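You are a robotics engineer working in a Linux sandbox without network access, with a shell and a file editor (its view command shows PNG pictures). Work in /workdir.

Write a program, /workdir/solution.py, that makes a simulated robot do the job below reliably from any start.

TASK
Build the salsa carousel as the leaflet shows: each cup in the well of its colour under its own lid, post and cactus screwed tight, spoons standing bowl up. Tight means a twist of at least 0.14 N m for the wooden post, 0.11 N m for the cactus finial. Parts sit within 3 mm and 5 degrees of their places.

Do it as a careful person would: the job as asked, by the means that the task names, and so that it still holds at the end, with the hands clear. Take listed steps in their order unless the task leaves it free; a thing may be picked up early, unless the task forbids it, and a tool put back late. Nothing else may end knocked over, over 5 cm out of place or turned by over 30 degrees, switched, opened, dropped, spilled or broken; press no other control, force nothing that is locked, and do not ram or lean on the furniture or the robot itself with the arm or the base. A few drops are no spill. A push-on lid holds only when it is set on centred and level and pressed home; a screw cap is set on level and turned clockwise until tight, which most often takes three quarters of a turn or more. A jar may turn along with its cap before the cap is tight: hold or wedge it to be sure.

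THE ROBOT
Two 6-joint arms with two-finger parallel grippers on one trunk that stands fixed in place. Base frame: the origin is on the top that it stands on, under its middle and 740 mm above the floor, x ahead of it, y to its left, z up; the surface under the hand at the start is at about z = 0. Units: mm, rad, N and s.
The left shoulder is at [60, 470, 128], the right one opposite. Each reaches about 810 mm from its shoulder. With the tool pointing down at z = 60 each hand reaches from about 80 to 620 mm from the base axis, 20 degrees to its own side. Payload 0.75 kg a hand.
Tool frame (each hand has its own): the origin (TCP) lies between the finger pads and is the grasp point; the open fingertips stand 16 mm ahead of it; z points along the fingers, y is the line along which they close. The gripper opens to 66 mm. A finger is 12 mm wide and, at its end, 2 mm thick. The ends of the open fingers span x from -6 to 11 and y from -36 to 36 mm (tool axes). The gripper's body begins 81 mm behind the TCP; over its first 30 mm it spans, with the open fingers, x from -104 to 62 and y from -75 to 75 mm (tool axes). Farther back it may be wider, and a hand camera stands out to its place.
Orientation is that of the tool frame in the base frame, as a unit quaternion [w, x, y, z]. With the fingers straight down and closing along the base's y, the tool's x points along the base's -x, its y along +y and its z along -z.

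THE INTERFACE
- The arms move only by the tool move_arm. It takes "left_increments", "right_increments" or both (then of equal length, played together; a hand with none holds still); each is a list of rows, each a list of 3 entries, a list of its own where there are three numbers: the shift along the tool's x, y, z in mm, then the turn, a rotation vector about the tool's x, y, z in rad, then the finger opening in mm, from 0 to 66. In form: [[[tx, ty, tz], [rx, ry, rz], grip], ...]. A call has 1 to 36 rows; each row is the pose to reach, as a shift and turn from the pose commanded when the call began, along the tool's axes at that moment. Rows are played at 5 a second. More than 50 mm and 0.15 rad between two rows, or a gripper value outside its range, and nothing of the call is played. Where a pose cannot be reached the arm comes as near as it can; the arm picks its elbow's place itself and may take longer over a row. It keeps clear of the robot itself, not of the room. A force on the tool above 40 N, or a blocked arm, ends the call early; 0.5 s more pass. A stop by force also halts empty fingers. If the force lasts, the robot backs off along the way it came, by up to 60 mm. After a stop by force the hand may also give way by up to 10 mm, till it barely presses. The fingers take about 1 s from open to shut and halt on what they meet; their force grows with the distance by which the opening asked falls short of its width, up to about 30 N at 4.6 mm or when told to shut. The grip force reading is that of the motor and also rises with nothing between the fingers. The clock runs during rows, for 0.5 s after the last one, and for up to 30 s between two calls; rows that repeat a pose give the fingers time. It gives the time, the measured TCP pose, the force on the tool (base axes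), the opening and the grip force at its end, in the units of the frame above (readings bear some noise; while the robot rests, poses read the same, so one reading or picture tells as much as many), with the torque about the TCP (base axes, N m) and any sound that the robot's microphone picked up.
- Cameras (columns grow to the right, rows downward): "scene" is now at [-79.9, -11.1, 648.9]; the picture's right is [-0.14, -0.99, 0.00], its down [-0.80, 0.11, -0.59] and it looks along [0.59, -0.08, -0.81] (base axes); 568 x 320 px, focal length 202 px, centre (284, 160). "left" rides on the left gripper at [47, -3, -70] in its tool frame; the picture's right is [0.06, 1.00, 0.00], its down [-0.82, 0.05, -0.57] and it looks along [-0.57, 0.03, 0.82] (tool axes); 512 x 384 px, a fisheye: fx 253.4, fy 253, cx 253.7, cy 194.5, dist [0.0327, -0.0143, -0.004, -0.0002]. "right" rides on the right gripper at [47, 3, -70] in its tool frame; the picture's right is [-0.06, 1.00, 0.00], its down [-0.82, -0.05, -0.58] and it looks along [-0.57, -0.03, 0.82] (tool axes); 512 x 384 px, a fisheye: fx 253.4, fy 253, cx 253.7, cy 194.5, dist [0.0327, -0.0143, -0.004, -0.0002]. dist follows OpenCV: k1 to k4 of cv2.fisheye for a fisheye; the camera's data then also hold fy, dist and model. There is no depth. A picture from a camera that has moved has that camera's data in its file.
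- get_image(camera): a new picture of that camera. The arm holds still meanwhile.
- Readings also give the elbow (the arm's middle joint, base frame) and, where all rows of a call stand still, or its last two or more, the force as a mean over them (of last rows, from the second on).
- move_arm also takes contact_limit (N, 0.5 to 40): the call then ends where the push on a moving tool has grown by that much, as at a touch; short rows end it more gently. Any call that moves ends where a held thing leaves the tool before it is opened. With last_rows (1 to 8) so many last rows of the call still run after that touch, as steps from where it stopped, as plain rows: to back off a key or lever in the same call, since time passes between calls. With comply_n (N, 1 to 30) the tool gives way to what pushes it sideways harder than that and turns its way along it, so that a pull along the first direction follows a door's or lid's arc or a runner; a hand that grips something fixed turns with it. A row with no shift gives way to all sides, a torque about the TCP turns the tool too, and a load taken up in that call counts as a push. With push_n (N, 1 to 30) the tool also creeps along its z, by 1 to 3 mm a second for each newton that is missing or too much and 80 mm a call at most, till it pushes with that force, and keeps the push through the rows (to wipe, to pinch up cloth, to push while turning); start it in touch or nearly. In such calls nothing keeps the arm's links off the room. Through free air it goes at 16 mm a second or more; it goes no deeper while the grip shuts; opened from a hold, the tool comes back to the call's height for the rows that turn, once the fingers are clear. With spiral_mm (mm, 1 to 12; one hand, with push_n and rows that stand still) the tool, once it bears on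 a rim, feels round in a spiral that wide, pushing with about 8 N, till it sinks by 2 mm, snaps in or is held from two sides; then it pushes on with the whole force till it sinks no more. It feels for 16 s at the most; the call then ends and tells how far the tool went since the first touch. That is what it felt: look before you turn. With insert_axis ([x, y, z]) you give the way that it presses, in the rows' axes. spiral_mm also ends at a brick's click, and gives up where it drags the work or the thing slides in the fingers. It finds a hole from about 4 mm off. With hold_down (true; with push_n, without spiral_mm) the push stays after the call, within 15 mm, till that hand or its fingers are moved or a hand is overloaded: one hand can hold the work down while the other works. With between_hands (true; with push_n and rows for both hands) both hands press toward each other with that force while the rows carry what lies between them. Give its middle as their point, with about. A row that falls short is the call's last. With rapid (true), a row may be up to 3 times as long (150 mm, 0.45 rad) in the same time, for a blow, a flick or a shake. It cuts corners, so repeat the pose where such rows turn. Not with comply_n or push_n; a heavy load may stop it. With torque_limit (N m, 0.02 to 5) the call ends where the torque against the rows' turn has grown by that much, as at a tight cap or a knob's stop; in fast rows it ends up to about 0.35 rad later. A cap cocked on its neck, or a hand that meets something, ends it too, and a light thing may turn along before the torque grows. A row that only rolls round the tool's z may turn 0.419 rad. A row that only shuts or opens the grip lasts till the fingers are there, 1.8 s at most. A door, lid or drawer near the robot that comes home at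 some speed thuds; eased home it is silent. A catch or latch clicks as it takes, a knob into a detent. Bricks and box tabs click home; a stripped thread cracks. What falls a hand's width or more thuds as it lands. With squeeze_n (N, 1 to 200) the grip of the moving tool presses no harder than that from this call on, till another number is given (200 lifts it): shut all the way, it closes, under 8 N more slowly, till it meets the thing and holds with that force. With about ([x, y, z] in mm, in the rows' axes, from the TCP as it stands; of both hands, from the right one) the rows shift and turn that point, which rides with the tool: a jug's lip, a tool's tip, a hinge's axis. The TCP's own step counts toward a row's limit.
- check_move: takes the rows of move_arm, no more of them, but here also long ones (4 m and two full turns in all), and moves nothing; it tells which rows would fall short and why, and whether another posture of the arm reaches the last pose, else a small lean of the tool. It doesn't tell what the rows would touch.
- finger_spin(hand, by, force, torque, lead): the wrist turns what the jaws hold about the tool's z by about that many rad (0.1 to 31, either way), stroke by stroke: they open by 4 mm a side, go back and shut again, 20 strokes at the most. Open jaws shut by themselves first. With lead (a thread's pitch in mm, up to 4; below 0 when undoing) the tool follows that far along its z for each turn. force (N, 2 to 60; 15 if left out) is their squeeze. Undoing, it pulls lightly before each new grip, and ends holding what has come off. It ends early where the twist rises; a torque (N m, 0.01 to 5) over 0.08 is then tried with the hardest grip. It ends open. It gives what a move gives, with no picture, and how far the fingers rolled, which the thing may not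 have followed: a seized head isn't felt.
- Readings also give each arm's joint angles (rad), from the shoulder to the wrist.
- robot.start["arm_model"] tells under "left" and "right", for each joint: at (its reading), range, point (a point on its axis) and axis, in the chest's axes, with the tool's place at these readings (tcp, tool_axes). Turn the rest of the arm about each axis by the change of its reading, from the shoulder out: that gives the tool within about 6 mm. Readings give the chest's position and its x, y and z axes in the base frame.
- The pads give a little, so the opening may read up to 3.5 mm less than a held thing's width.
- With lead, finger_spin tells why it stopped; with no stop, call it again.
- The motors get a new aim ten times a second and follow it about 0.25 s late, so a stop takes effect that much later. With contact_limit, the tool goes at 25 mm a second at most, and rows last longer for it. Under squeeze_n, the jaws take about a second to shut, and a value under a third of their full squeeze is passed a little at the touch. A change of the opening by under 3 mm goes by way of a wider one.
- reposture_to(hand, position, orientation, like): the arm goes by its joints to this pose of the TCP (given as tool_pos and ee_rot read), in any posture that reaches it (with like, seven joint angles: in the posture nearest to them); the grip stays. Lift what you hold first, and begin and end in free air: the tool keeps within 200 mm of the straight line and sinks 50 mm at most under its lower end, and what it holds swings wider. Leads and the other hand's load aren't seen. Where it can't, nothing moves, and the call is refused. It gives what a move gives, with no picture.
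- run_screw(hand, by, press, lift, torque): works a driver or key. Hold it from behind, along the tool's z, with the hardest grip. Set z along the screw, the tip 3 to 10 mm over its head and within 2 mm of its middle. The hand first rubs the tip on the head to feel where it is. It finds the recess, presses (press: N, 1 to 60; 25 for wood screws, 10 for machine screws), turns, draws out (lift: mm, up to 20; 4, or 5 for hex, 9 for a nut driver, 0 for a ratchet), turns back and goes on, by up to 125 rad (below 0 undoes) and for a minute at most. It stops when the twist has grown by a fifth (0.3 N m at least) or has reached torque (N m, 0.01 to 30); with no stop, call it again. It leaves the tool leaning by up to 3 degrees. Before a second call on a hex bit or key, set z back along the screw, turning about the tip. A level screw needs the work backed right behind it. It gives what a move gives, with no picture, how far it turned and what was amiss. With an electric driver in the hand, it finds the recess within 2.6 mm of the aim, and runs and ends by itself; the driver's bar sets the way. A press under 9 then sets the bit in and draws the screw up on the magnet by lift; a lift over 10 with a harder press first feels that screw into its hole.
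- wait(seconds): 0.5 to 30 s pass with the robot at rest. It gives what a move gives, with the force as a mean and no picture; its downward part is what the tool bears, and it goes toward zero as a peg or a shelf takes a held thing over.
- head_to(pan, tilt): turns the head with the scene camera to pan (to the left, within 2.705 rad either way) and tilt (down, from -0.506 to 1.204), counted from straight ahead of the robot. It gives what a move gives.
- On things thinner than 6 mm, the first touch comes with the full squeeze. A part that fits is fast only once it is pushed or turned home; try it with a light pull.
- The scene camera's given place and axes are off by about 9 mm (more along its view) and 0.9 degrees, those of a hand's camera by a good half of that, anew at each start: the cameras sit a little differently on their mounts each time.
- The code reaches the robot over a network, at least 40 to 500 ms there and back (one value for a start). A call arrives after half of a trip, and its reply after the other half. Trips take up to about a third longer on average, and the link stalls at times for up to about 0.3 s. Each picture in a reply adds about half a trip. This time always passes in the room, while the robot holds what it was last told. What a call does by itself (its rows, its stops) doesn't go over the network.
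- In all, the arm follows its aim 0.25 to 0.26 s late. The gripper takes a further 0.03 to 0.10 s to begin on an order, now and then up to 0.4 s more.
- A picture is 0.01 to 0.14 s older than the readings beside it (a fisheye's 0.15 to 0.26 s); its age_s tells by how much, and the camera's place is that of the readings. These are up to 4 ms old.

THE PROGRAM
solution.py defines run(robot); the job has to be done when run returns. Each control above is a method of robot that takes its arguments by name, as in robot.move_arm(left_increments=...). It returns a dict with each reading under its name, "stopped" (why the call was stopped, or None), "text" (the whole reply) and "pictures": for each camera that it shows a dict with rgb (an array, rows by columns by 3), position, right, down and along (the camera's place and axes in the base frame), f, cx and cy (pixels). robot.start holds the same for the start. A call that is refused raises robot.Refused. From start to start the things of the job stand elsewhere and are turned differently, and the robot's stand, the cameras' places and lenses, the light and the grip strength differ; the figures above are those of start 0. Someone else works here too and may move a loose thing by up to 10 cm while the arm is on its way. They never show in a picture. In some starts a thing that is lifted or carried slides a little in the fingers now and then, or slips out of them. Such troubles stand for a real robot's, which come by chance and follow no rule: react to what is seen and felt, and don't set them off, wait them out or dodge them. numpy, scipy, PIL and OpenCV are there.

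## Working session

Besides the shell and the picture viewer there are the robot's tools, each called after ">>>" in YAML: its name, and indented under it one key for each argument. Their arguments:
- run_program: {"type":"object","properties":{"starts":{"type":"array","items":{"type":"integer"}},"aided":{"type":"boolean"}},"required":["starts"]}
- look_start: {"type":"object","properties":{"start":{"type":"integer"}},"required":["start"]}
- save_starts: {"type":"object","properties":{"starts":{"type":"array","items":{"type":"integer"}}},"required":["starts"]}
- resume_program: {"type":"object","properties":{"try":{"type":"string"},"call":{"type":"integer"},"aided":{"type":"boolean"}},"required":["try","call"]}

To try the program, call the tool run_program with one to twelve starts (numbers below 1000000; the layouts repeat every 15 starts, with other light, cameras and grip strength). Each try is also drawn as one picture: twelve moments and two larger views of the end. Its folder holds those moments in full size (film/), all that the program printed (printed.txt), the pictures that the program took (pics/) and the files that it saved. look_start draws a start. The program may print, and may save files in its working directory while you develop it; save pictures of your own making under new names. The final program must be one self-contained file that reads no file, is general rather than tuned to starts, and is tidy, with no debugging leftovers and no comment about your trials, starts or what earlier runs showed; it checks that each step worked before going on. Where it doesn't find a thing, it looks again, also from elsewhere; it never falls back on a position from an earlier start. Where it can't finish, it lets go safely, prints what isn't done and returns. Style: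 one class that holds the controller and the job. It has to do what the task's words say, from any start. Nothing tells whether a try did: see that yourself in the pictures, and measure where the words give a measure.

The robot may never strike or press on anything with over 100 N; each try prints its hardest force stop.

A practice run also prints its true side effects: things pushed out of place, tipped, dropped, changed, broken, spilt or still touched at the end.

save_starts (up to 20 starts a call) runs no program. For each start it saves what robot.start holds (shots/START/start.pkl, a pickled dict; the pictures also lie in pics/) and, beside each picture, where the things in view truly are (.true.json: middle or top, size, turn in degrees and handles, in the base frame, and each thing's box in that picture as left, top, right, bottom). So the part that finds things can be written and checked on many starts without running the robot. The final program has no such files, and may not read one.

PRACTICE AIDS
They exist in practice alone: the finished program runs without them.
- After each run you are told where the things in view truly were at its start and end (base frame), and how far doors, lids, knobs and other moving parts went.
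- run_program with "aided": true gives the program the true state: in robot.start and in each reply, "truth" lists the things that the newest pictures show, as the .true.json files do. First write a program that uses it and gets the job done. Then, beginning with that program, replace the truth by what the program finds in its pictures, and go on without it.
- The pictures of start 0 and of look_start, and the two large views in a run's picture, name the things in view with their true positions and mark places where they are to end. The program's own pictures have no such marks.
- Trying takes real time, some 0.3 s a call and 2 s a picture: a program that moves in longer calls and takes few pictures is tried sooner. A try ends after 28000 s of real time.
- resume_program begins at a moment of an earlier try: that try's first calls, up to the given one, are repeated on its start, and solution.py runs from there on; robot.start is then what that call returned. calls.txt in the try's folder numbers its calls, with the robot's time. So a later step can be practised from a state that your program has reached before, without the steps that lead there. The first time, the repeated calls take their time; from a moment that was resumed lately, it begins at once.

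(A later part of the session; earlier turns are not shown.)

```bash
cd /workdir/dev; cat devwrap.py s1.py s2.py lib.py t_fr.py mock.py; ls ../runs
```

```text
# ======== DEV ONLY ========
import pickle, time, os, traceback, json
np.set_printoptions(precision=1, suppress=True, linewidth=200)
TRUE = {'turntable': 'wooden turntable', 'foot': 'carousel foot', 'ring': 'glide ring', 'collar': 'brass collar', 'post': 'wooden post', 'cactus': 'cactus finial'}
for c in WELL_COLOURS: TRUE[c + ' cup'] = c + ' salsa cup'; TRUE[c + ' lid'] = c + ' cup lid'
DEG = np.array([1, 1, 1, 57.3, 57.3, 57.3])
class Spy:
    def __init__(s, robot, n=0):
        s.robot, s.start, s.Refused, s.n, s.log, s.truth, s.f, s.reply = robot, robot.start, robot.Refused, n, [], {}, open('dev.txt', 'w', 1), None
    def say(s, *a): print(f'[{s.n}]', *a, file=s.f)
    def __getattr__(s, name):
        def call(**k):
            s.n += 1
            try: r = getattr(s.robot, name)(**k)
            except s.Refused as e: s.say('REFUSED', name, e); raise
            s.log.append((s.n, name, k, {a: ({c: {x: y for x, y in p.items() if x != 'rgb'} for c, p in b.items()} if a == 'pictures' else b) for a, b in r.items()}))
            if name != 'get_image': s.reply = r
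            t = r.get('truth')
            if t is not None: s.truth = {x['name']: x for x in (t['things'] if isinstance(t, dict) else t)}
            extra = [l for l in r['text'].split('\n') if not l.startswith(('t:', 'left_', 'right_', 'chest', 'head', 'left joints', 'right joints'))]
            if name != 'get_image' and (extra or r['stopped']): s.say('TEXT', name, r['stopped'], extra)
            return r
        return call
def overlay(b, view, z=1.5):
    im = cv2.resize(np.clip(view.rgb, 0, 255).astype(np.uint8), None, fx=z, fy=z, interpolation=cv2.INTER_CUBIC)
    bl = cv2.resize(view.blind.astype(np.uint8), im.shape[1::-1], interpolation=cv2.INTER_NEAREST) > 0; im[bl, 2] = im[bl, 2] // 2 + 60
    view.pose = b.place(view.camera)
    for t in b.things.values():
        if not t.found or (t.seen is None and view.dist is not None): continue
        w = b.place(t); e = body_edges(view, t.body, w, b.scene(but=[t])); col = {True: (0, 255, 0), False: (255, 0, 0), None: (255, 0, 255)}[t.seen]
        for u in project(view, apply(w, e.points)): cv2.circle(im, (int(((u[0] + .5) * z - .5) * 16), int(((u[1] + .5) * z - .5) * 16)), 10, col, -1, cv2.LINE_AA, 4)
    return im
class Dev(CarouselBuilder):
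    def say(s, *a): s.robot.say(*a)
    def accept(s, node, camera, fit, floor):
        m = twist_between(s.place(node), fit.pose); r = super().accept(node, camera, fit, floor)
        s.notes = getattr(s, 'notes', []) + [f'{node.name}:{fit.share:.2f}/{np.linalg.norm(m[:3]):.1f}/{np.linalg.norm(m[3:])*57:.1f}' + (f'!{r:.0f}' if r > 12 else '')]
        return r
    def look(s, arm, *wanted):
        s.notes = []; r = super().look(arm, *wanted)
        os.makedirs('ov', exist_ok=True); cv2.imwrite(f'ov/{s.robot.n:04d}.jpg', overlay(s, arm.view)[..., ::-1])
        s.robot.log.append((s.robot.n, 'look', arm.name, dict(tool=arm.relative, width=arm.width, camera=s.place(arm.camera), held=arm.held and arm.held.name, things={n: (s.place(t), t.seen) for n, t in s.things.items() if t.found})))
        tr = ''
        for t in wanted:
            x = s.robot.truth.get(TRUE.get(t.name))
            if x: tr += f" {t.name} err {apply(s.place(t), t.body.middle) - x['centre']} tilt {x['tilt']}/{np.degrees(np.arccos(min(1,s.place(t)[2,2]))):.1f}"
        tr += ' yaws ' + str([s.robot.truth.get(TRUE[n], {}).get('yaw') for n in ('foot', 'turntable', 'post', 'cactus')])
        s.say('look', arm.name, [t.name for t in wanted], r, ' '.join(s.notes), 'FAIL:' + ','.join(n for n, t in s.things.items() if t.seen is False), tr)
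        return r
    def play(s, arm, path, opening=None, rests=1, free=True, **o):
        q0, s0 = arm.joints, arm.sense; r = super().play(arm, path, opening, rests, free, **o)
        goal = path[-1] if len(path) else q0
        m = twist_between(forward(arm.chain, goal, arm.error)[0], arm.relative) * DEG
        s.robot.log.append((s.robot.n, 'play', arm.name, dict(q0=q0, s0=s0, goal=goal, q=arm.joints, cmd=arm.command, sense=arm.sense, free=free, held=arm.held and arm.held.name, n=len(path))))
        s.say('  play', arm.name[0], len(path), 'at', arm.relative[:3, 3], 'miss', m, 'w', arm.width, 'F', np.array(r[arm.name + '_force']), 'Tz', r[arm.name + '_wrist_torque'][2], '' if free else 'contact', 'j5', round(np.degrees(arm.joints[5]), 1), round(np.degrees(arm.command[5]), 1))
        return r
    def best_grasp(s, thing, families, sequel):
        t = time.process_time(); p = super().best_grasp(thing, families, sequel)
        s.say('PLAN', thing.name, p and (p.arm.name, round(p.cost, 1), round(np.degrees(np.arccos(min(1, -p.grasp[2, 2]))))), 'cpu', round(time.process_time() - t, 1)); return p
    def lower(s, arm, host, seat):
        r = super().lower(arm, host, seat); o = s.offset(arm.held, host, seat); s.say('LOWERED', arm.held.name, o[0], round(np.degrees(o[1]), 1)); return r
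    def sits(s, thing, seat):
        r = super().sits(thing, seat); o = s.offset(thing, s.things[thing.host], seat); s.say('SITS', thing.name, r, o[0], round(np.degrees(o[1]), 1)); return r
    def search(s, view, thing, *a, **k):
        r = super().search(view, thing, *a, **k); s.say('search', view.camera.name, thing.name, r, s.place(thing)[:3, 3], round(s.place(thing)[2, 2], 1))
        return r
    def survey(s):
        super().survey(); os.makedirs('ov', exist_ok=True); cv2.imwrite(f'ov/{s.robot.n:04d}.jpg', overlay(s, s.photograph())[..., ::-1])
    def persist(s, step, *a):
        def logged(*a):
            if s.setbacks >= 4: raise KeyError('dev: enough setbacks')
            try: return step(*a)
            except (RuntimeError, s.robot.Refused) as e: s.say('SETBACK', e, ' < '.join(f.name for f in traceback.extract_tb(e.__traceback__)[::-1][:5])); raise
        return super().persist(logged, *a)
    def recover(s):
        try: return super().recover()
        except (RuntimeError, s.robot.Refused) as e: s.say('SETBACK in recover', e, ' < '.join(f.name for f in traceback.extract_tb(e.__traceback__)[::-1][:5])); raise
    def crank(s, d): s.say('CRANK', round(d)); return super().crank(d)
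    def set_aside(s, t, g=None): s.say('ASIDE', t.name); return super().set_aside(t, g)
    def checkpoint(s, label):
        d = {k: v for k, v in s.__dict__.items() if k != 'robot'}
        for a in s.arms: a.view = None
        pickle.dump(d, open(f'ck_{s.robot.n:04d}.pkl', 'wb')); s.say('CHECKPOINT', label, 't', s.robot.reply and s.robot.reply['t'], 'cpu', round(time.process_time()), 'wall', round(time.time() - T0))
T0 = time.time()
def dev_start(robot, resume=None):
    if resume is None: return Dev(Spy(robot))
    b = Dev.__new__(Dev); b.__dict__.update(pickle.load(open(resume, 'rb'))); b.robot = Spy(robot, int(resume[-8:-4]))
    fresh = {d['name']: d for d in inventory()}
    for n, t in b.things.items():
        if t.seat is not None: t.seat = min(fresh[n]['seats'], key=lambda x: abs(x - t.seat).sum())
        t.__dict__.update(fresh[n])
    return b
def run(robot):
    b = dev_start(robot, RESUME)
    try: script(b)
    except Exception: b.say(traceback.format_exc()); print(traceback.format_exc()[-600:])
    finally: b.checkpoint('end'); pickle.dump(b.robot.log, open('log.pkl', 'wb'))
def script(b):
    if RESUME is None: b.persist(b.prepare); b.checkpoint('prepared'); b.persist(b.tour); b.checkpoint('toured')
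    for stage in STAGES[:5]:
        while b.pending(stage): b.persist(b.advance, stage); b.checkpoint(stage)
    t = b.things['post']; b.fit(t); b.checkpoint('post on')
def script(b):
    if RESUME is None: b.persist(b.prepare); b.checkpoint('prepared'); b.persist(b.tour); b.checkpoint('toured')
    for stage in STAGES:
        while b.pending(stage): b.persist(b.advance, stage); b.checkpoint(stage)
import os,pickle,glob,time,json,sys
os.environ.setdefault('OMP_NUM_THREADS','1'); os.environ.setdefault('OPENBLAS_NUM_THREADS','1')
_d=os.path.dirname(os.path.abspath(__file__))
def source(): return ''.join(open(f).read() for f in sorted(glob.glob(_d+'/p[0-9]_*.py')))
open('/tmp/_all.py','w').write(source())
exec(compile(source(),'/tmp/_all.py','exec'))
from sheet import sheet
np.set_printoptions(precision=2,suppress=True,linewidth=200)
def Rq(q): return Rotation.from_quat([q[1],q[2],q[3],q[0]]).as_matrix()
def loadlog(run): return pickle.load(open(glob.glob(f'/workdir/runs/{run}'+('' if run.endswith('/') else '*/')+'log.pkl')[0],'rb'))
TRUE={'turntable':'wooden turntable','foot':'carousel foot','ring':'glide ring','collar':'brass collar'}
for c in WELL_COLOURS: TRUE[c+' cup']=c+' salsa cup'; TRUE[c+' lid']=c+' cup lid'
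def overlay(b,view,z=1.5):
    im=cv2.resize(np.clip(view.rgb,0,255).astype(np.uint8),None,fx=z,fy=z,interpolation=cv2.INTER_CUBIC)
    bl=cv2.resize(view.blind.astype(np.uint8),im.shape[1::-1],interpolation=cv2.INTER_NEAREST)>0; im[bl]=im[bl]//2+np.array([0,0,60],np.uint8)
    view.pose=b.place(view.camera)
    for t in b.things.values():
        if not t.found: continue
        w=b.place(t); e=body_edges(view,t.body,w,b.scene(but=[t])); col={True:(0,255,0),False:(255,0,0),None:(255,0,255)}[getattr(t,'seen',None)]
        for u in project(view,apply(w,e.points)): cv2.circle(im,(int(((u[0]+.5)*z-.5)*16),int(((u[1]+.5)*z-.5)*16)),12,col,-1,cv2.LINE_AA,4)
    return im
def rundir(run): return glob.glob(f'/workdir/runs/{run}'+('' if run.endswith('/') else '*/'))[0]
def pictures(run):
    """(call, camera, picture, last readings) of a dev run."""
    L=loadlog(run); fs=[f for f in sorted(glob.glob(rundir(run)+'pics/*.png'),key=lambda f:int(os.path.basename(f).split('_')[0])) if not os.path.basename(f).startswith('000')]; out=[]; last=None
    for e in L:
        if e[1]=='get_image':
            c=e[2]['camera']; p=dict(e[3]['pictures'][c]); f=fs[len(out)]; assert c in f; p['file']=f; out.append((e[0],c,p,last))
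        elif e[1] in('move_arm','head_to','wait','finger_spin'): last=e[3]
    return out
def loadrgb(p): p=dict(p); p['rgb']=cv2.imread(p['file'])[...,::-1].copy(); return p
from lib import *
ST=pickle.load(open('/workdir/shots/1/start.pkl','rb')); b=CarouselBuilder(SimpleNamespace(start=ST)); CH={a.name:a.chain for a in b.arms}
def data(run):
    L=loadlog(run); out=[]; seg={'left':0,'right':0}
    for e in L:
        if e[1]=='move_arm':
            r=e[3]; k=e[2]
            if r['stopped'] or 'out of reach' in r['text']: seg['left' if 'left_increments' in k else 'right']+=1
        if e[1]=='play':
            a,d=e[2],e[3]; tool,pts,ax=forward(CH[a],d['q']); J=np.hstack([np.cross(ax,tool[:3,3]-pts)/1000,ax]).T
            w=np.r_[r[a+'_force'],r[a+'_wrist_torque']]
            out.append(SimpleNamespace(n=e[0],arm=a,seg=seg[a],tau=-J.T@w,tool=tool,J=J,**d))
    return out
if __name__=='__main__':
  for run in sys.argv[1:]:
    D=data(run+'/')
    for a in('left','right'):
      for sg in sorted({d.seg for d in D if d.arm==a}):
        E=[d for d in D if d.arm==a and d.seg==sg and not d.held]
        if len(E)<25: continue
        s=f'{run} {a} {sg} n={len(E)}'
        for j in range(6):
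            q=np.array([d.q for d in E]); y=np.array([d.cmd[j]-d.q[j] for d in E])*1000; t=np.array([d.tau[j] for d in E])
            X=np.c_[t,np.ones(len(E)),np.sin(q[:,1]+.2),np.sin(q[:,1]+q[:,2]),np.sin(q[:,1]+q[:,2]+q[:,4])]
            c=np.linalg.lstsq(X,y,rcond=None)[0]; s+=f' | 1/K {c[0]:.1f} sd {y.std():.1f}>{(y-X@c).std():.1f} t {np.percentile(abs(t),80):.2f}'
        print(s)
"""Dry run of the planning on the surveyed layouts, with a flawless robot."""
from lib import *
import traceback,io,contextlib
LAY=pickle.load(open('/workdir/dev/layouts.pkl','rb')); ST=pickle.load(open('/workdir/shots/1/start.pkl','rb'))
class Mock(CarouselBuilder):
    def __init__(s,lay):
        super().__init__(SimpleNamespace(start=ST,Refused=KeyError)); s.notes=[]; s.rows=0
        for n,t in s.things.items():
            if t in s.spoons: s.put(t,s.things['rack'],RACK_HOLES[s.spoons.index(t)],np.zeros(6))
            else: s.put(t,None,lay[n],np.zeros(6))
            t.confirmed=True
        for a in s.arms: a.joints=a.expected=a.command=s.parking(a); a.relative=forward(a.chain,a.joints)[0]
    def play(s,arm,path,opening=None,rests=1,free=True,**o):
        if opening is not None: arm.opening=min(opening,66); arm.width=arm.opening or arm.family.width
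        s.rows+=len(path)+rests+2.5
        if len(path):
            assert abs(np.diff([arm.joints,*path],axis=0)).max()<.6,'jump'
            arm.joints=arm.expected=path[-1]; arm.relative=forward(arm.chain,arm.joints)[0]
        return {'stopped':None}
    def look(s,arm,*w):
        for t in w: t.seen=True
        return True
    def tie(s,*a): pass
    def attach(s,n,p): w=s.place(n); n.parent,n.relative=p,inverse(s.place(p))@w
    def relax(s,arm): pass
    def lower(s,arm,host,seat): s.slide(arm,s.over(arm,host,seat,0),step=3); return 0
    def pick(s,p): s.notes.append(f"{p.thing.name.replace(' ','')[:2]+p.thing.name[-3:]}:{p.arm.name[0]}{np.degrees(np.arccos(min(1,-p.grasp[2,2]))):.0f}/{p.cost:.1f}"); super().pick(p)
    def crank(s,d): s.notes.append(f'CRANK{d:.0f}'); super().crank(d)
    def set_aside(s,t,g=None): s.notes.append('ASIDE' if g else 'CLEAR'); super().set_aside(t,g)
    def plan_sweep(s,t,f,m):
        p=super().plan_sweep(t,f,m); s.notes.append('('+(f"{t.name[:4]} {p.arm.name[0]}{np.degrees(np.arccos(min(1,-p.grasp[2,2]))):.0f}/{p.cost:.1f}" if p else 'none')+')'); return p
    def persist(s,step,*a):
        def logged(*a):
            try: return step(*a)
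            except RuntimeError as e: s.notes.append('!!'+'<'.join(f.name for f in traceback.extract_tb(e.__traceback__)[::-1][:4])); raise
        return super().persist(logged,*a)
    def tighten(s,t):
        p=s.plan_sweep(t,t.screw_grips,[spin(-d,s.place(t)[:3,3]) for d in range(30,181,30)])
        if p is None: raise RuntimeError('no screw grasp')
        s.reach_for(p); s.withdraw(p.arm); t.tight=True
def dry(k,lay):
    b=Mock(lay); t0=time.time(); out=io.StringIO()
    try:
        with contextlib.redirect_stdout(out):
            for st in STAGES:
                while b.pending(st): b.persist(b.advance,st)
        r='OK'
    except RuntimeError as e: r='FAILED'
    except Exception: r=traceback.format_exc()
    print(k,r,round(time.time()-t0),'s cpu',round(b.rows/5),'s;',' '.join(b.notes),sorted(set(out.getvalue().split('\n')[:-1])),flush=True); return b
if __name__=='__main__':
    for k in map(int,sys.argv[1:]): dry(k,LAY[k])
002_start1
003_start0
004_start0
005_start1
006_start5
007_start17
007_start18
007_start19
007_start20
007_start21
007_start22
007_start23
007_start24
007_start25
007_start26
007_start27
007_start28
008_start1
009_start1
010_start1
010_start17
010_start19
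010_start20
011_start19
```

```bash
cd /workdir/dev; sed -i 's/SimpleNamespace(n=e\[0\]/SimpleNamespace(call=e[0]/' t_fr.py; python3 t_fr.py 010_start1 010_start17 010_start19 010_start20 011_start19; grep -n "" ../runs/011_start19/dev.txt | cut -c1-210 | tail -150 | head -120
```

```text
010_start1 left 0 n=108 | 1/K -3.6 sd 15.4>11.8 t 0.27 | 1/K 2.0 sd 8.7>8.4 t 1.34 | 1/K 3.1 sd 9.2>4.7 t 3.21 | 1/K 8.5 sd 10.7>9.0 t 0.16 | 1/K -0.5 sd 5.1>4.4 t 2.01 | 1/K -35.3 sd 15.7>11.7 t 0.03
010_start1 right 0 n=44 | 1/K 1.8 sd 4.2>3.9 t 0.31 | 1/K 0.2 sd 11.2>7.1 t 1.46 | 1/K 1.5 sd 5.7>3.6 t 2.50 | 1/K 29.8 sd 13.5>12.0 t 0.15 | 1/K 0.9 sd 4.2>3.1 t 1.50 | 1/K -32.4 sd 10.1>9.4 t 0.05
010_start1 right 1 n=143 | 1/K 1.2 sd 22.3>18.2 t 0.29 | 1/K -10.7 sd 14.0>12.7 t 0.83 | 1/K 2.1 sd 7.3>4.5 t 3.20 | 1/K 19.9 sd 15.7>14.0 t 0.18 | 1/K 0.3 sd 5.1>4.4 t 2.08 | 1/K 73.6 sd 23.3>18.1 t 0.03
010_start17 left 0 n=28 | 1/K -0.4 sd 5.1>3.3 t 0.20 | 1/K 3.8 sd 9.0>6.1 t 1.94 | 1/K 2.5 sd 7.2>3.2 t 2.52 | 1/K 20.1 sd 13.7>9.1 t 0.11 | 1/K -0.7 sd 3.9>2.9 t 1.24 | 1/K -0.7 sd 10.5>6.2 t 0.05
010_start17 right 0 n=55 | 1/K -0.7 sd 3.3>3.0 t 0.26 | 1/K 1.1 sd 14.3>11.3 t 1.65 | 1/K 1.8 sd 10.5>9.3 t 3.38 | 1/K 11.1 sd 8.0>7.6 t 0.16 | 1/K -0.1 sd 6.4>5.8 t 2.49 | 1/K 30.4 sd 6.3>6.0 t 0.05
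010_start19 left 0 n=95 | 1/K 1.4 sd 5.5>3.8 t 0.34 | 1/K 2.7 sd 9.1>7.2 t 2.38 | 1/K 2.0 sd 7.9>6.5 t 2.70 | 1/K -2.6 sd 10.9>8.1 t 0.15 | 1/K 0.6 sd 5.9>5.2 t 1.64 | 1/K 35.6 sd 8.7>6.6 t 0.05
010_start19 right 2 n=60 | 1/K 2.0 sd 3.6>3.3 t 0.40 | 1/K 4.7 sd 10.9>6.3 t 1.49 | 1/K 2.7 sd 6.1>4.0 t 1.88 | 1/K 3.7 sd 5.9>5.5 t 0.16 | 1/K 0.6 sd 3.7>3.4 t 0.80 | 1/K 74.2 sd 8.0>6.7 t 0.07
010_start20 left 0 n=127 | 1/K 1.5 sd 16.9>12.7 t 0.29 | 1/K -4.1 sd 7.7>6.5 t 0.90 | 1/K 2.6 sd 6.7>3.9 t 3.07 | 1/K 7.0 sd 12.0>11.3 t 0.19 | 1/K 0.3 sd 4.2>3.6 t 1.93 | 1/K -22.0 sd 17.3>13.0 t 0.03
010_start20 right 0 n=95 | 1/K 1.4 sd 11.3>8.0 t 0.25 | 1/K -2.7 sd 7.0>6.2 t 0.79 | 1/K 2.3 sd 6.1>4.3 t 2.96 | 1/K 3.1 sd 8.4>7.8 t 0.17 | 1/K -0.0 sd 4.5>4.0 t 1.87 | 1/K -23.3 sd 11.4>8.0 t 0.04
011_start19 left 0 n=87 | 1/K 0.3 sd 1.0>1.0 t 0.37 | 1/K 1.6 sd 4.9>4.4 t 1.29 | 1/K -0.0 sd 3.9>2.3 t 2.45 | 1/K 1.2 sd 1.7>1.5 t 0.21 | 1/K 0.1 sd 4.3>1.3 t 1.59 | 1/K 101.6 sd 5.8>3.1 t 0.05
011_start19 left 1 n=118 | 1/K 6.3 sd 3.2>2.2 t 0.40 | 1/K -1.1 sd 10.1>7.1 t 1.65 | 1/K 1.1 sd 9.7>6.2 t 4.22 | 1/K 6.5 sd 5.5>2.3 t 0.19 | 1/K -0.5 sd 5.2>4.7 t 3.11 | 1/K 107.4 sd 9.2>4.0 t 0.06
154:[583] look left ['cactus'] True turntable:0.71/0.4/0.2 cactus:0.73/0.8/1.3 red lid:1.00/0.8/0.1 blue lid:1.00/0.4/0.1 blue cup:0.77/0.5/0.4 green lid:0.89/0.4/0.1 FAIL:  yaws [-173.0, 172.0, None, None]
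155:[584]   play l 11 at [393.7  83.6 166.9] miss [ 1.2 -1.1  0.  -0.5  0.1 -0.3] w 62.5 F [ 7.5 -7.8  0.5] Tz -0.04  j5 80.7 79.8
156:[585]   play l 8 at [392.   84.4 170.2] miss [-0.5 -0.3  3.3 -0.  -0.   0.1] w 62.5 F [ 7.6 -8.1  2.5] Tz 0.0  j5 81.3 80.1
157:[586]   play l 6 at [392.7  84.4 163.3] miss [ 0.2 -0.3 -3.6  0.2  0.   0.1] w 62.5 F [ 12.7 -14.    4.7] Tz -0.01  j5 81.3 79.9
158:[587] look left ['cactus'] True turntable:0.69/0.3/0.3 cactus:0.68/0.9/1.3 yellow lid:1.00/0.3/0.0 red lid:1.00/0.5/0.1 red cup:0.87/0.3/0.2 blue lid:1.00/0.5/0.0 blue cup:0.69/0.2/0.1 green lid:0.90/0.5/0.
159:[588]   play l 9 at [393.1  84.9 169.1] miss [ 0.5  0.2  2.3 -0.  -0.2 -0.2] w 62.5 F [ 12.1 -12.2   4. ] Tz -0.01  j5 80.9 79.8
160:[589]   play l 7 at [391.8  84.8 167.5] miss [-0.8  0.1  0.8  0.1  0.3  0.3] w 62.5 F [ 8.2 -9.5  2.6] Tz 0.01  j5 81.4 80.2
161:[590] look left ['cactus'] True turntable:0.68/0.4/0.2 cactus:0.68/0.3/0.9 post:0.54/1.2/0.3 yellow lid:1.00/0.3/0.0 red lid:1.00/0.4/0.1 red cup:0.93/0.3/0.1 blue lid:1.00/0.4/0.1 blue cup:0.66/0.2/0.1 gre
162:[591]   play l 1 at [392.2  84.3 167.1] miss [ 0.2 -0.5 -0.4 -0.2 -0.1  0. ] w 62.5 F [ 11.1 -12.5   4.8] Tz 0.04  j5 81.2 79.8
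163:[592]   play l 0 at [391.9  84.5 166. ] miss [-0.3  0.2 -1.2  0.1 -0.  -0.2] w 20.7 F [ 9.2 -9.8  1.6] Tz -0.02  j5 81.0 79.8
164:[593]   play l 8 at [391.9  85.2 166.1] miss [0.  0.8 0.2 0.1 0.1 0.7] w 20.7 F [ 4.5 -5.7 -1.6] Tz 0.07 contact j5 51.6 49.8
165:[594]   play l 8 at [392.   86.  165.8] miss [ 0.1  1.7  0.   0.1 -0.   0.4] w 20.7 F [ 10.7 -11.1   2.9] Tz 0.03 contact j5 21.3 19.8
166:[595]   play l 8 at [392.6  86.6 165.5] miss [ 0.7  2.4 -0.2  0.  -0.1  0.4] w 21.0 F [ 7.4 -7.9  0.9] Tz 0.09 contact j5 -8.8 -10.2
167:[596]   play l 8 at [393.5  86.8 165.3] miss [ 1.7  2.7 -0.4  0.1 -0.3  0.5] w 21.0 F [-7.3 11.  -6.5] Tz 0.05 contact j5 -38.8 -40.2
168:[597]   play l 8 at [394.   86.5 165.6] miss [ 2.3  2.5 -0.1 -0.  -0.4  0.6] w 21.0 F [ 5.  -4.7  0.3] Tz 0.11 contact j5 -68.7 -70.2
169:[598]   play l 8 at [394.2  85.9 165.6] miss [ 2.7  1.9 -0.1 -0.3 -0.4  0.6] w 21.0 F [ 6.8 -6.   0. ] Tz 0.07 contact j5 -98.7 -100.2
170:[599]   play l 0 at [391.   83.4 165.8] miss [-3.3 -2.5  0.2  0.   0.1 -0.5] w 61.9 F [ 5.1 -6.7 -0.7] Tz 0.05  j5 -98.7 -100.2
171:[600] look left ['cactus'] True turntable:0.70/0.7/0.2 cactus:0.71/1.1/0.3 post:0.59/0.4/0.5 green lid:1.00/0.3/0.2 blue lid:1.00/0.2/0.3 blue cup:0.94/0.4/0.4 red lid:1.00/0.5/0.1 red cup:0.51/0.1/0.2 yell
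172:[600] SITS cactus True [-0.2 -0.6  6. ] 1.0
173:[602]   play l 13 at [389.7  84.7 166.9] miss [-1.4  0.9  1.1  0.1  0.2 -0.3] w 61.9 F [-6.1  6.6 -5.2] Tz -0.06  j5 81.0 80.0
174:[603]   play l 0 at [384.5  80.6 167.1] miss [-5.2 -4.1  0.3 -0.1  0.2 -0.3] w 14.6 F [ 3.9 -6.7  1.2] Tz 0.0  j5 81.4 80.0
175:[603] SETBACK the fingers did not close on the cactus close_on < tighten < advance < logged
176:[604]   play l 0 at [388.5  83.7 167.4] miss [ 4.   3.1  0.3 -0.1 -0.1  0.6] w 31.6 F [ 4.1 -4.8  1.7] Tz -0.01  j5 81.4 80.0
177:[605]   play l 9 at [436.7 106.6 182.6] miss [ 3.3  0.1 -3.9  0.3  0.3 -0. ] w 31.6 F [-14.5  12.3  -6.3] Tz 0.07  j5 75.9 74.6
178:[605] PLAN cactus ('left', np.float64(3.6), 0) cpu 1.0
179:[606]   play l 1 at [437.3 108.6 185.6] miss [-0.3  0.5  0.3 -0.   0.1  0. ] w 61.4 F [ 13.8 -12.8   4.7] Tz 0.01  j5 76.5 75.4
180:[607] look left ['cactus'] True turntable:0.69/0.1/0.2 cactus:0.80/2.0/5.8!69 green lid:1.00/0.2/0.1 blue lid:1.00/0.3/0.1 red lid:1.00/0.6/0.3 blue cup:0.88/0.6/0.5 red cup:0.79/0.6/0.7 FAIL:  yaws [-173.0
181:[608]   play l 5 at [410.4  97.5 175.8] miss [-0.3  1.1  0.3  0.1 -0.3 -0.1] w 61.4 F [ 13.  -13.1   4.1] Tz -0.05  j5 84.4 83.4
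182:[609] look left ['cactus'] True turntable:0.71/0.2/0.2 cactus:0.69/0.7/0.9 red lid:1.00/0.7/0.2 blue lid:1.00/0.4/0.1 red cup:0.73/0.5/0.5 blue cup:0.83/0.4/0.2 green lid:1.00/0.2/0.1 FAIL:  yaws [-173.0, 1
183:[610]   play l 10 at [392.8  83.9 166.7] miss [ 0.5 -0.7  0.4  0.  -0.   0.1] w 61.4 F [ 12.6 -14.4   4.9] Tz -0.02  j5 87.1 86.0
184:[611] look left ['cactus'] True turntable:0.68/0.4/0.2 cactus:0.67/0.3/0.9 yellow lid:1.00/0.1/0.0 red lid:1.00/0.4/0.2 blue lid:0.97/0.6/0.1 red cup:0.77/0.2/0.2 blue cup:0.77/0.3/0.0 green cup:0.92/0.1/0.
185:[612]   play l 1 at [392.3  84.4 166.4] miss [-0.4  0.4 -0.5  0.   0.   0.1] w 61.4 F [ 12.5 -13.8   4. ] Tz -0.07  j5 87.1 85.7
186:[613]   play l 0 at [392.1  84.7 166.4] miss [-0.1  0.2 -0.   0.   0.   0. ] w 20.8 F [ 11.7 -12.9   1.3] Tz -0.03  j5 87.1 85.7
187:[614]   play l 8 at [392.1  85.2 166.5] miss [-0.2  0.7  0.2  0.1  0.1  0.1] w 20.8 F [ 10.2 -11.5   2.6] Tz 0.05 contact j5 57.2 55.7
188:[615]   play l 8 at [392.1  85.9 166.4] miss [-0.3  1.5  0.1  0.1 -0.1  0.5] w 20.8 F [ 9.3 -9.7  0.4] Tz 0.04 contact j5 27.5 25.7
189:[616]   play l 8 at [392.5  86.1 166.3] miss [ 0.1  1.9  0.   0.2 -0.1  0.5] w 20.9 F [ 1.2 -0.1  0. ] Tz 0.04 contact j5 -2.5 -4.3
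190:[617]   play l 8 at [393.2  86.1 166.2] miss [ 0.9  2.1  0.   0.1 -0.2  0.2] w 20.9 F [ 6.  -6.4  0.5] Tz 0.05 contact j5 -32.9 -34.3
191:[618]   play l 8 at [393.7  85.8 166. ] miss [ 1.5  1.9 -0.2  0.1 -0.3  0.4] w 20.9 F [ 6.9 -7.5  1.5] Tz 0.04 contact j5 -62.7 -64.3
192:[619]   play l 8 at [393.8  85.7 166.3] miss [ 1.7  1.8  0.1  0.2 -0.4  0.9] w 20.9 F [-1.5  2.5 -3.8] Tz 0.07 contact j5 -92.2 -94.3
193:[620]   play l 0 at [392.6  85.7 167.5] miss [-1.2 -0.   1.2  0.   0.2 -0.9] w 62.2 F [-5.1  4.9 -5. ] Tz -0.02  j5 -93.0 -94.3
194:[621] look left ['cactus'] True turntable:0.76/0.4/0.3 cactus:0.81/1.0/0.1 post:0.65/0.6/0.5 green lid:1.00/0.2/0.0 blue lid:1.00/0.2/0.2 blue cup:0.87/0.3/0.6 red lid:1.00/0.4/0.1 red cup:0.55/0.2/0.2 yell
195:[621] SITS cactus True [-0.5 -0.7  5.6] 1.2
196:[623]   play l 13 at [391.1  85.4 166.1] miss [-1.5 -0.8 -1.4 -0.1  0.1 -0. ] w 62.2 F [ 3.5 -5.1 -0.1] Tz -0.06  j5 87.1 85.9
197:[624]   play l 0 at [391.4  84.5 167. ] miss [ 0.3 -0.9  0.9 -0.2 -0.2  0.1] w 21.2 F [ 0.1 -0.1 -0.6] Tz -0.06  j5 87.2 85.9
198:[625]   play l 8 at [391.5  85.1 167.1] miss [-0.   0.6  0.1  0.1  0.1  0.2] w 21.2 F [-7.7  9.4 -5.1] Tz 0.03 contact j5 57.4 55.7
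199:[626]   play l 8 at [391.4  85.8 166.9] miss [-0.2  1.4 -0.1  0.3  0.2  0.5] w 21.2 F [-2.6  1.9 -0.9] Tz 0.05 contact j5 27.7 25.7
200:[627]   play l 8 at [392.2  86.  166.9] miss [ 0.6  1.8 -0.1  0.4  0.1  0.2] w 21.2 F [ 8.5 -9.4  2.2] Tz 0.01 contact j5 -2.7 -4.3
201:[628]   play l 8 at [393.   86.4 166.7] miss [ 1.4  2.3 -0.3  0.3  0.1  0.3] w 21.2 F [ 10.6 -12.6   5.6] Tz 0.06 contact j5 -32.7 -34.3
202:[629]   play l 8 at [393.5  86.3 166.7] miss [ 1.9  2.3 -0.3  0.3 -0.1  0.7] w 21.2 F [-2.1  3.5 -2.7] Tz 0.04 contact j5 -62.4 -64.3
203:[630]   play l 8 at [393.7  85.8 166.9] miss [ 2.3  1.8 -0.1  0.1 -0.1  0.6] w 21.2 F [-7.6 10.5 -7.9] Tz 0.05 contact j5 -92.4 -94.3
204:[631]   play l 0 at [391.2  84.1 170.1] miss [-2.5 -1.7  3.1 -0.   0.1 -0.9] w 62.3 F [-2.6  2.5 -3.7] Tz 0.03  j5 -93.0 -94.3
205:[632] look left ['cactus'] True turntable:0.75/0.3/0.4 cactus:0.74/0.8/1.1 post:0.64/0.4/0.5 green lid:1.00/0.1/0.0 blue lid:1.00/0.3/0.2 blue cup:0.88/0.6/0.3 red lid:1.00/0.6/0.2 red cup:0.52/0.2/0.3 yell
206:[632] SITS cactus True [-0.3 -0.7  5. ] 1.0
207:[634]   play l 13 at [390.9  84.  169.6] miss [-0.4 -0.5 -0.5 -0.2  0.1 -0. ] w 62.3 F [-6.   6.8 -6.2] Tz 0.01  j5 87.0 85.9
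208:[635]   play l 0 at [390.9  84.  169.8] miss [ 0.1 -0.   0.2 -0.1  0.1 -0.1] w 20.7 F [-1.1  1.   0.7] Tz 0.04  j5 86.8 85.9
209:[636]   play l 8 at [391.1  84.8 170.1] miss [ 0.1  0.8  0.2  0.3 -0.2  0.7] w 19.3 F [ 10.4 -12.2   7.4] Tz 0.04 contact j5 57.5 55.7
210:[637]   play l 8 at [391.6  85.7 170. ] miss [ 0.5  1.8  0.2  0.4 -0.2  0.9] w 19.3 F [-1.2  0.6  0. ] Tz 0.06 contact j5 27.6 25.7
211:[638]   play l 8 at [392.2  86.2 170. ] miss [ 1.   2.4  0.1  0.4 -0.1  0.8] w 19.3 F [ 6.5 -6.6  2.4] Tz 0.02 contact j5 -2.5 -4.3
212:[639]   play l 8 at [392.9  86.4 169.9] miss [ 1.7  2.8  0.1  0.3 -0.2  0.9] w 19.3 F [ 0.2  1.1 -0.2] Tz 0.05 contact j5 -32.5 -34.3
213:[640]   play l 8 at [393.6  86.1 169.9] miss [ 2.5  2.6  0.   0.3 -0.3  0.8] w 19.3 F [-2.5  4.7 -0.4] Tz 0.05 contact j5 -62.7 -64.3
214:[641]   play l 8 at [393.8  85.6 169.9] miss [ 2.8  2.1  0.1  0.1 -0.4  1.2] w 19.3 F [0.5 1.2 0.2] Tz 0.04 contact j5 -92.3 -94.3
215:[642]   play l 0 at [392.7  84.6 169.7] miss [-1.1 -1.  -0.2 -0.1  0.1 -0.6] w 62.1 F [ 3.  -3.1 -1.2] Tz 0.05  j5 -92.8 -94.3
216:[643] look left ['cactus'] True turntable:0.71/0.5/0.3 cactus:0.67/2.5/5.1!42 post:0.70/0.9/0.3 green lid:1.00/1.1/0.2 blue lid:1.00/0.3/0.2 blue cup:0.77/0.4/0.3 red lid:1.00/0.4/0.1 red cup:0.55/0.1/0.2 c
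217:[643] SITS cactus True [1.8 0.9 4.4] 2.3
218:[645]   play l 13 at [390.8  84.1 173.1] miss [-1.8 -1.   3.5 -0.  -0.  -0.2] w 62.1 F [ 2.6 -1.7  1.8] Tz -0.03  j5 87.2 85.9
219:[646]   play l 0 at [390.2  83.5 173.2] miss [-0.6 -0.6  0.1 -0.  -0.   0.1] w 14.5 F [ 0.8 -1.2  0.8] Tz 0.0  j5 87.4 85.9
220:[646] SETBACK the fingers did not close on the cactus close_on < tighten < advance < logged
221:[647]   play l 0 at [390.3  83.5 173.3] miss [ 0.1  0.   0.1 -0.  -0.   0. ] w 31.5 F [-4.6  4.1 -2.5] Tz -0.01  j5 87.4 85.9
222:[648]   play l 9 at [434.3 112.7 185.3] miss [ 1.9  1.7 -7.2  0.4  0.4 -0.1] w 31.5 F [-12.9  11.6  -7. ] Tz 0.02  j5 81.6 80.3
223:[648] PLAN cactus ('left', np.float64(3.7), 0) cpu 0.6
224:[649]   play l 5 at [421.7 125.8 186.7] miss [-0.3 -0.3  0.1 -0.2  0.3 -0.2] w 61.7 F [ 14.3 -13.8   4.4] Tz -0.06  j5 104.5 103.6
225:[650] look left ['cactus'] True turntable:0.68/0.5/0.4 cactus:0.82/2.7/5.1!20 green lid:1.00/0.5/0.0 red lid:1.00/0.4/0.3 blue lid:1.00/0.5/0.0 green cup:0.89/0.4/0.3 FAIL:  yaws [-173.0, 171.0, None, None]
226:[651]   play l 5 at [402.8 105.7 176.5] miss [-0.7  0.1  0.8 -0.1 -0.3 -0.1] w 61.7 F [ 1.6 -0.8  4.9] Tz -0.02  j5 113.6 112.8
227:[652] look left ['cactus'] True turntable:0.72/0.2/0.3 cactus:0.69/2.7/3.1!16 blue lid:1.00/0.6/0.0 blue cup:1.00/0.5/0.4 red lid:1.00/0.4/0.2 green lid:0.92/0.3/0.1 green cup:0.88/0.5/0.3 FAIL:  yaws [-173
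228:[653]   play l 11 at [394.2  83.9 165.8] miss [ 1.8 -1.1  1.  -0.1 -0.   0.4] w 61.7 F [-6.3  7.6 -1. ] Tz 0.0  j5 118.3 117.2
229:[654]   play l 7 at [391.9  84.5 166.2] miss [-0.6 -0.5  1.3  0.   0.1 -0.2] w 61.7 F [ 11.2 -12.4   4.4] Tz 0.05  j5 118.0 116.8
230:[655]   play l 7 at [392.4  84.4 166. ] miss [ 0.  -0.6  1.2 -0.  -0.1  0.2] w 61.7 F [  9.  -11.5   4.3] Tz 0.05  j5 118.3 117.0
231:[656] look left ['cactus'] True turntable:0.66/0.2/0.2 cactus:0.69/1.0/0.7 post:0.68/1.2/0.3 yellow lid:1.00/0.4/0.2 blue lid:1.00/0.4/0.1 blue cup:0.97/0.3/0.2 red lid:0.88/0.4/0.1 red cup:0.51/0.1/0.0 gre
232:[657]   play l 7 at [392.   85.5 158.8] miss [-0.4  0.6 -5.8  0.3  0.3 -0.3] w 61.7 F [ 13.3 -15.7   4. ] Tz 0.01  j5 117.7 116.6
233:[658]   play l 10 at [392.7  83.8 171. ] miss [ 0.4 -1.   6.4 -0.6 -0.4  0.2] w 61.7 F [  8.9 -11.2   3.7] Tz -0.03  j5 118.3 117.1
234:[659]   play l 4 at [392.5  85.1 157.7] miss [ 0.2  0.3 -6.9  0.6  0.4 -0.2] w 61.7 F [-3.   3.9  0.2] Tz 0.0  j5 117.8 116.7
235:[660] look left ['cactus'] True turntable:0.60/0.4/0.1 cactus:0.65/0.8/0.6 post:0.58/1.2/0.3 yellow lid:1.00/0.3/0.2 blue lid:0.92/0.4/0.1 blue cup:0.85/0.4/0.3 red lid:0.93/0.3/0.0 red cup:0.52/0.1/0.2 gre
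236:[661]   play l 10 at [391.7  84.6 166.3] miss [-0.6 -0.2  1.8 -0.3 -0.1  0.1] w 61.7 F [ 12.7 -15.2   3.5] Tz -0.01  j5 118.2 117.1
237:[662]   play l 7 at [392.4  85.  165.3] miss [ 0.1  0.2  0.7  0.2  0.  -0. ] w 61.7 F [ 11.8 -14.7   3.8] Tz 0.01  j5 118.1 116.8
238:[663] look left ['cactus'] True turntable:0.66/0.9/0.3 cactus:0.70/0.2/0.4 post:0.63/0.8/0.4 yellow lid:1.00/0.5/0.3 blue lid:1.00/0.3/0.1 blue cup:0.93/0.4/0.3 red lid:0.89/0.5/0.0 red cup:0.53/0.2/0.1 gre
239:[664]   play l 2 at [392.4  84.9 165.2] miss [ 0.1  0.1  0.2 -0.1 -0.1  0. ] w 61.7 F [ 11.2 -14.1   4. ] Tz 0.03  j5 103.0 101.7
240:[665]   play l 0 at [392.3  85.  165.3] miss [-0.1  0.1  0.2 -0.  -0.  -0. ] w 20.8 F [ 11.3 -12.8   2.9] Tz 0.01  j5 103.0 101.7
241:[666]   play l 8 at [392.2  85.1 165. ] miss [-0.1  0.2 -0.2 -0.4 -0.3  0.2] w 20.8 F [ 14.4 -16.9   4.6] Tz 0.06 contact j5 73.3 71.7
242:[667]   play l 8 at [391.7  85.4 165.3] miss [-0.7  0.6  0.2 -0.3 -0.2  0.3] w 20.8 F [-6.7  6.6 -7.1] Tz 0.04 contact j5 43.3 41.7
243:[668]   play l 8 at [391.8  85.2 165.3] miss [-0.7  0.5  0.2 -0.2 -0.2  0.5] w 20.8 F [-1.4  1.8 -4.9] Tz 0.07 contact j5 13.5 11.7
244:[669]   play l 8 at [392.   84.7 165.1] miss [-0.5  0.3  0.  -0.2 -0.2  0.4] w 20.8 F [ 7.4 -9.3 -0.2] Tz 0.07 contact j5 -16.6 -18.3
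245:[670]   play l 8 at [391.8  84.9 165.1] miss [-0.5  0.5  0.  -0.1 -0.2  0.4] w 20.8 F [-4.9  5.4 -6.8] Tz 0.0 contact j5 -46.5 -48.3
246:[671]   play l 5 at [391.8  84.8 165.3] miss [-0.5  0.5  0.3 -0.1 -0.2  0.6] w 20.8 F [ 2.5 -3.3  0.4] Tz 0.05 contact j5 -61.7 -63.7
247:[672]   play l 0 at [391.5  85.3 165.6] miss [-0.3  0.4  0.3  0.1  0.1 -0.6] w 62.4 F [ 2.4 -3.4 -2.5] Tz 0.04  j5 -62.4 -63.7
248:[673] look left ['cactus'] True turntable:0.72/1.1/0.7 cactus:0.69/0.5/1.4 green lid:1.00/0.6/0.1 red lid:1.00/0.6/0.1 red cup:0.93/0.1/0.1 blue lid:1.00/1.0/0.3 blue cup:0.76/0.5/0.6 yellow lid:0.94/0.7/0.
249:[673] SITS cactus True [-0.3 -0.   4.5] 0.3
250:[675]   play l 13 at [392.2  86.9 168.4] miss [ 1.   1.2  2.8  0.  -0.2 -0.1] w 62.4 F [ 3.7 -3.5 -1.1] Tz -0.04  j5 117.4 116.5
251:[676]   play l 0 at [392.3  86.5 168.5] miss [ 0.1 -0.4  0.1 -0.2  0.1  0.4] w 20.7 F [ 4.4 -6.   0.4] Tz 0.02  j5 117.8 116.5
252:[677]   play l 8 at [393.1  86.1 168.5] miss [ 0.6 -0.5  0.  -0.1 -0.2  0.2] w 20.7 F [ 4.4 -5.  -0.7] Tz 0.09 contact j5 88.0 86.3
253:[678]   play l 8 at [393.5  85.4 168.4] miss [ 0.9 -1.2 -0.1 -0.3 -0.2 -0.1] w 20.7 F [ 2.5 -4.6  0.6] Tz 0.08 contact j5 57.7 56.3
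254:[679]   play l 8 at [393.1  84.4 168.5] miss [ 0.4 -2.1  0.  -0.4 -0.3  0.4] w 20.7 F [ 1.5 -1.6 -1.1] Tz 0.05 contact j5 28.3 26.3
255:[680]   play l 8 at [392.5  83.4 168.2] miss [-0.2 -3.  -0.3 -0.4 -0.3  0.1] w 20.7 F [  9.1 -12.    0.8] Tz 0.01 contact j5 -1.9 -3.7
256:[681]   play l 8 at [391.5  83.  168.2] miss [-1.3 -3.2 -0.3 -0.4 -0.2 -0. ] w 20.7 F [-2.7  3.6 -3.3] Tz 0.02 contact j5 -31.9 -33.7
257:[682]   play l 8 at [390.6  83.1 168. ] miss [-2.1 -3.  -0.5 -0.2 -0.  -0.4] w 20.7 F [ 1.2 -3.   0.1] Tz 0.01 contact j5 -62.2 -63.6
258:[683]   play l 0 at [392.   85.2 168.3] miss [ 1.4  2.1  0.3  0.1  0.1 -0. ] w 61.9 F [ 1.4 -1.5 -0.5] Tz 0.03  j5 -62.5 -63.6
259:[684] look left ['cactus'] True turntable:0.72/1.4/0.6 cactus:0.75/1.8/1.1 post:0.52/0.5/0.4 green lid:1.00/0.6/0.2 red lid:1.00/0.6/0.3 red cup:0.88/0.3/0.1 blue lid:1.00/1.0/0.3 blue cup:0.71/0.4/0.6 yell
260:[684] SITS cactus True [-0.   0.5  3.5] 0.8
261:[686]   play l 13 at [391.9  86.9 168.6] miss [ 0.3  1.2  0.4  0.2 -0.1 -0.2] w 61.9 F [ 4.  -4.2  0.8] Tz -0.01  j5 117.2 116.5
262:[687]   play l 0 at [392.1  86.7 168.8] miss [ 0.2 -0.1  0.2 -0.1 -0.   0.3] w 20.5 F [ 4.2 -6.4  0.5] Tz -0.04  j5 117.5 116.5
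263:[688]   play l 8 at [393.1  86.6 170.1] miss [ 0.9 -0.3  1.4 -0.1 -0.2  0.6] w 19.5 F [ 1.4 -1.   0.1] Tz 0.06 contact j5 88.1 86.4
264:[689]   play l 8 at [392.4  85.2 170.1] miss [ 0.  -1.6  1.3 -0.3 -0.2  0.4] w 19.2 F [  8.8 -10.7   6.2] Tz 0.09 contact j5 58.0 56.4
265:[690]   play l 8 at [392.   84.8 170.2] miss [-0.6 -1.9  1.4 -0.3 -0.3  0.2] w 18.4 F [ 11.7 -14.5   8.1] Tz 0.05 contact j5 27.9 26.4
266:[691]   play l 8 at [391.8  84.5 170.3] miss [-0.9 -2.   1.5 -0.4 -0.4  0.4] w 18.4 F [-2.8  2.6 -0.4] Tz 0.02 contact j5 -1.9 -3.6
267:[692]   play l 8 at [391.3  84.4 170.9] miss [-1.4 -1.9  2.1 -0.3 -0.3  0.2] w 14.6 F [  9.9 -12.3   7.2] Tz 0.06 contact j5 -32.0 -33.6
268:[693]   play l 8 at [391.   84.3 170.8] miss [-1.5 -1.9  2.  -0.3 -0.3 -0.2] w 14.6 F [ 6.1 -9.1  3.4] Tz 0.06 contact j5 -62.2 -63.5
269:[694]   play l 0 at [391.5  84.9 170.7] miss [ 0.6  0.6 -0.1 -0.   0.   0. ] w 62.0 F [ 0.1 -0.1 -0.3] Tz 0.0  j5 -62.3 -63.5
270:[695] look left ['cactus'] True turntable:0.72/1.2/0.6 cactus:0.56/0.6/2.4 green lid:1.00/0.3/0.2 red lid:1.00/0.6/0.3 red cup:0.92/0.1/0.2 blue lid:1.00/0.8/0.3 blue cup:0.87/0.5/0.5 yellow lid:0.70/0.6/0.
271:[695] SITS cactus True [0.  0.6 3.5] 0.7
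272:[697]   play l 13 at [392.3  87.1 170.6] miss [ 1.2  1.7 -0.1  0.2  0.   0.4] w 62.0 F [-3.8  4.8 -3.2] Tz -0.02  j5 117.9 116.7
273:[698]   play l 0 at [391.9  86.9 170.7] miss [-0.3 -0.2  0.   0.   0.  -0. ] w 14.5 F [-3.2  3.2 -0.3] Tz -0.02  j5 117.9 116.7
```

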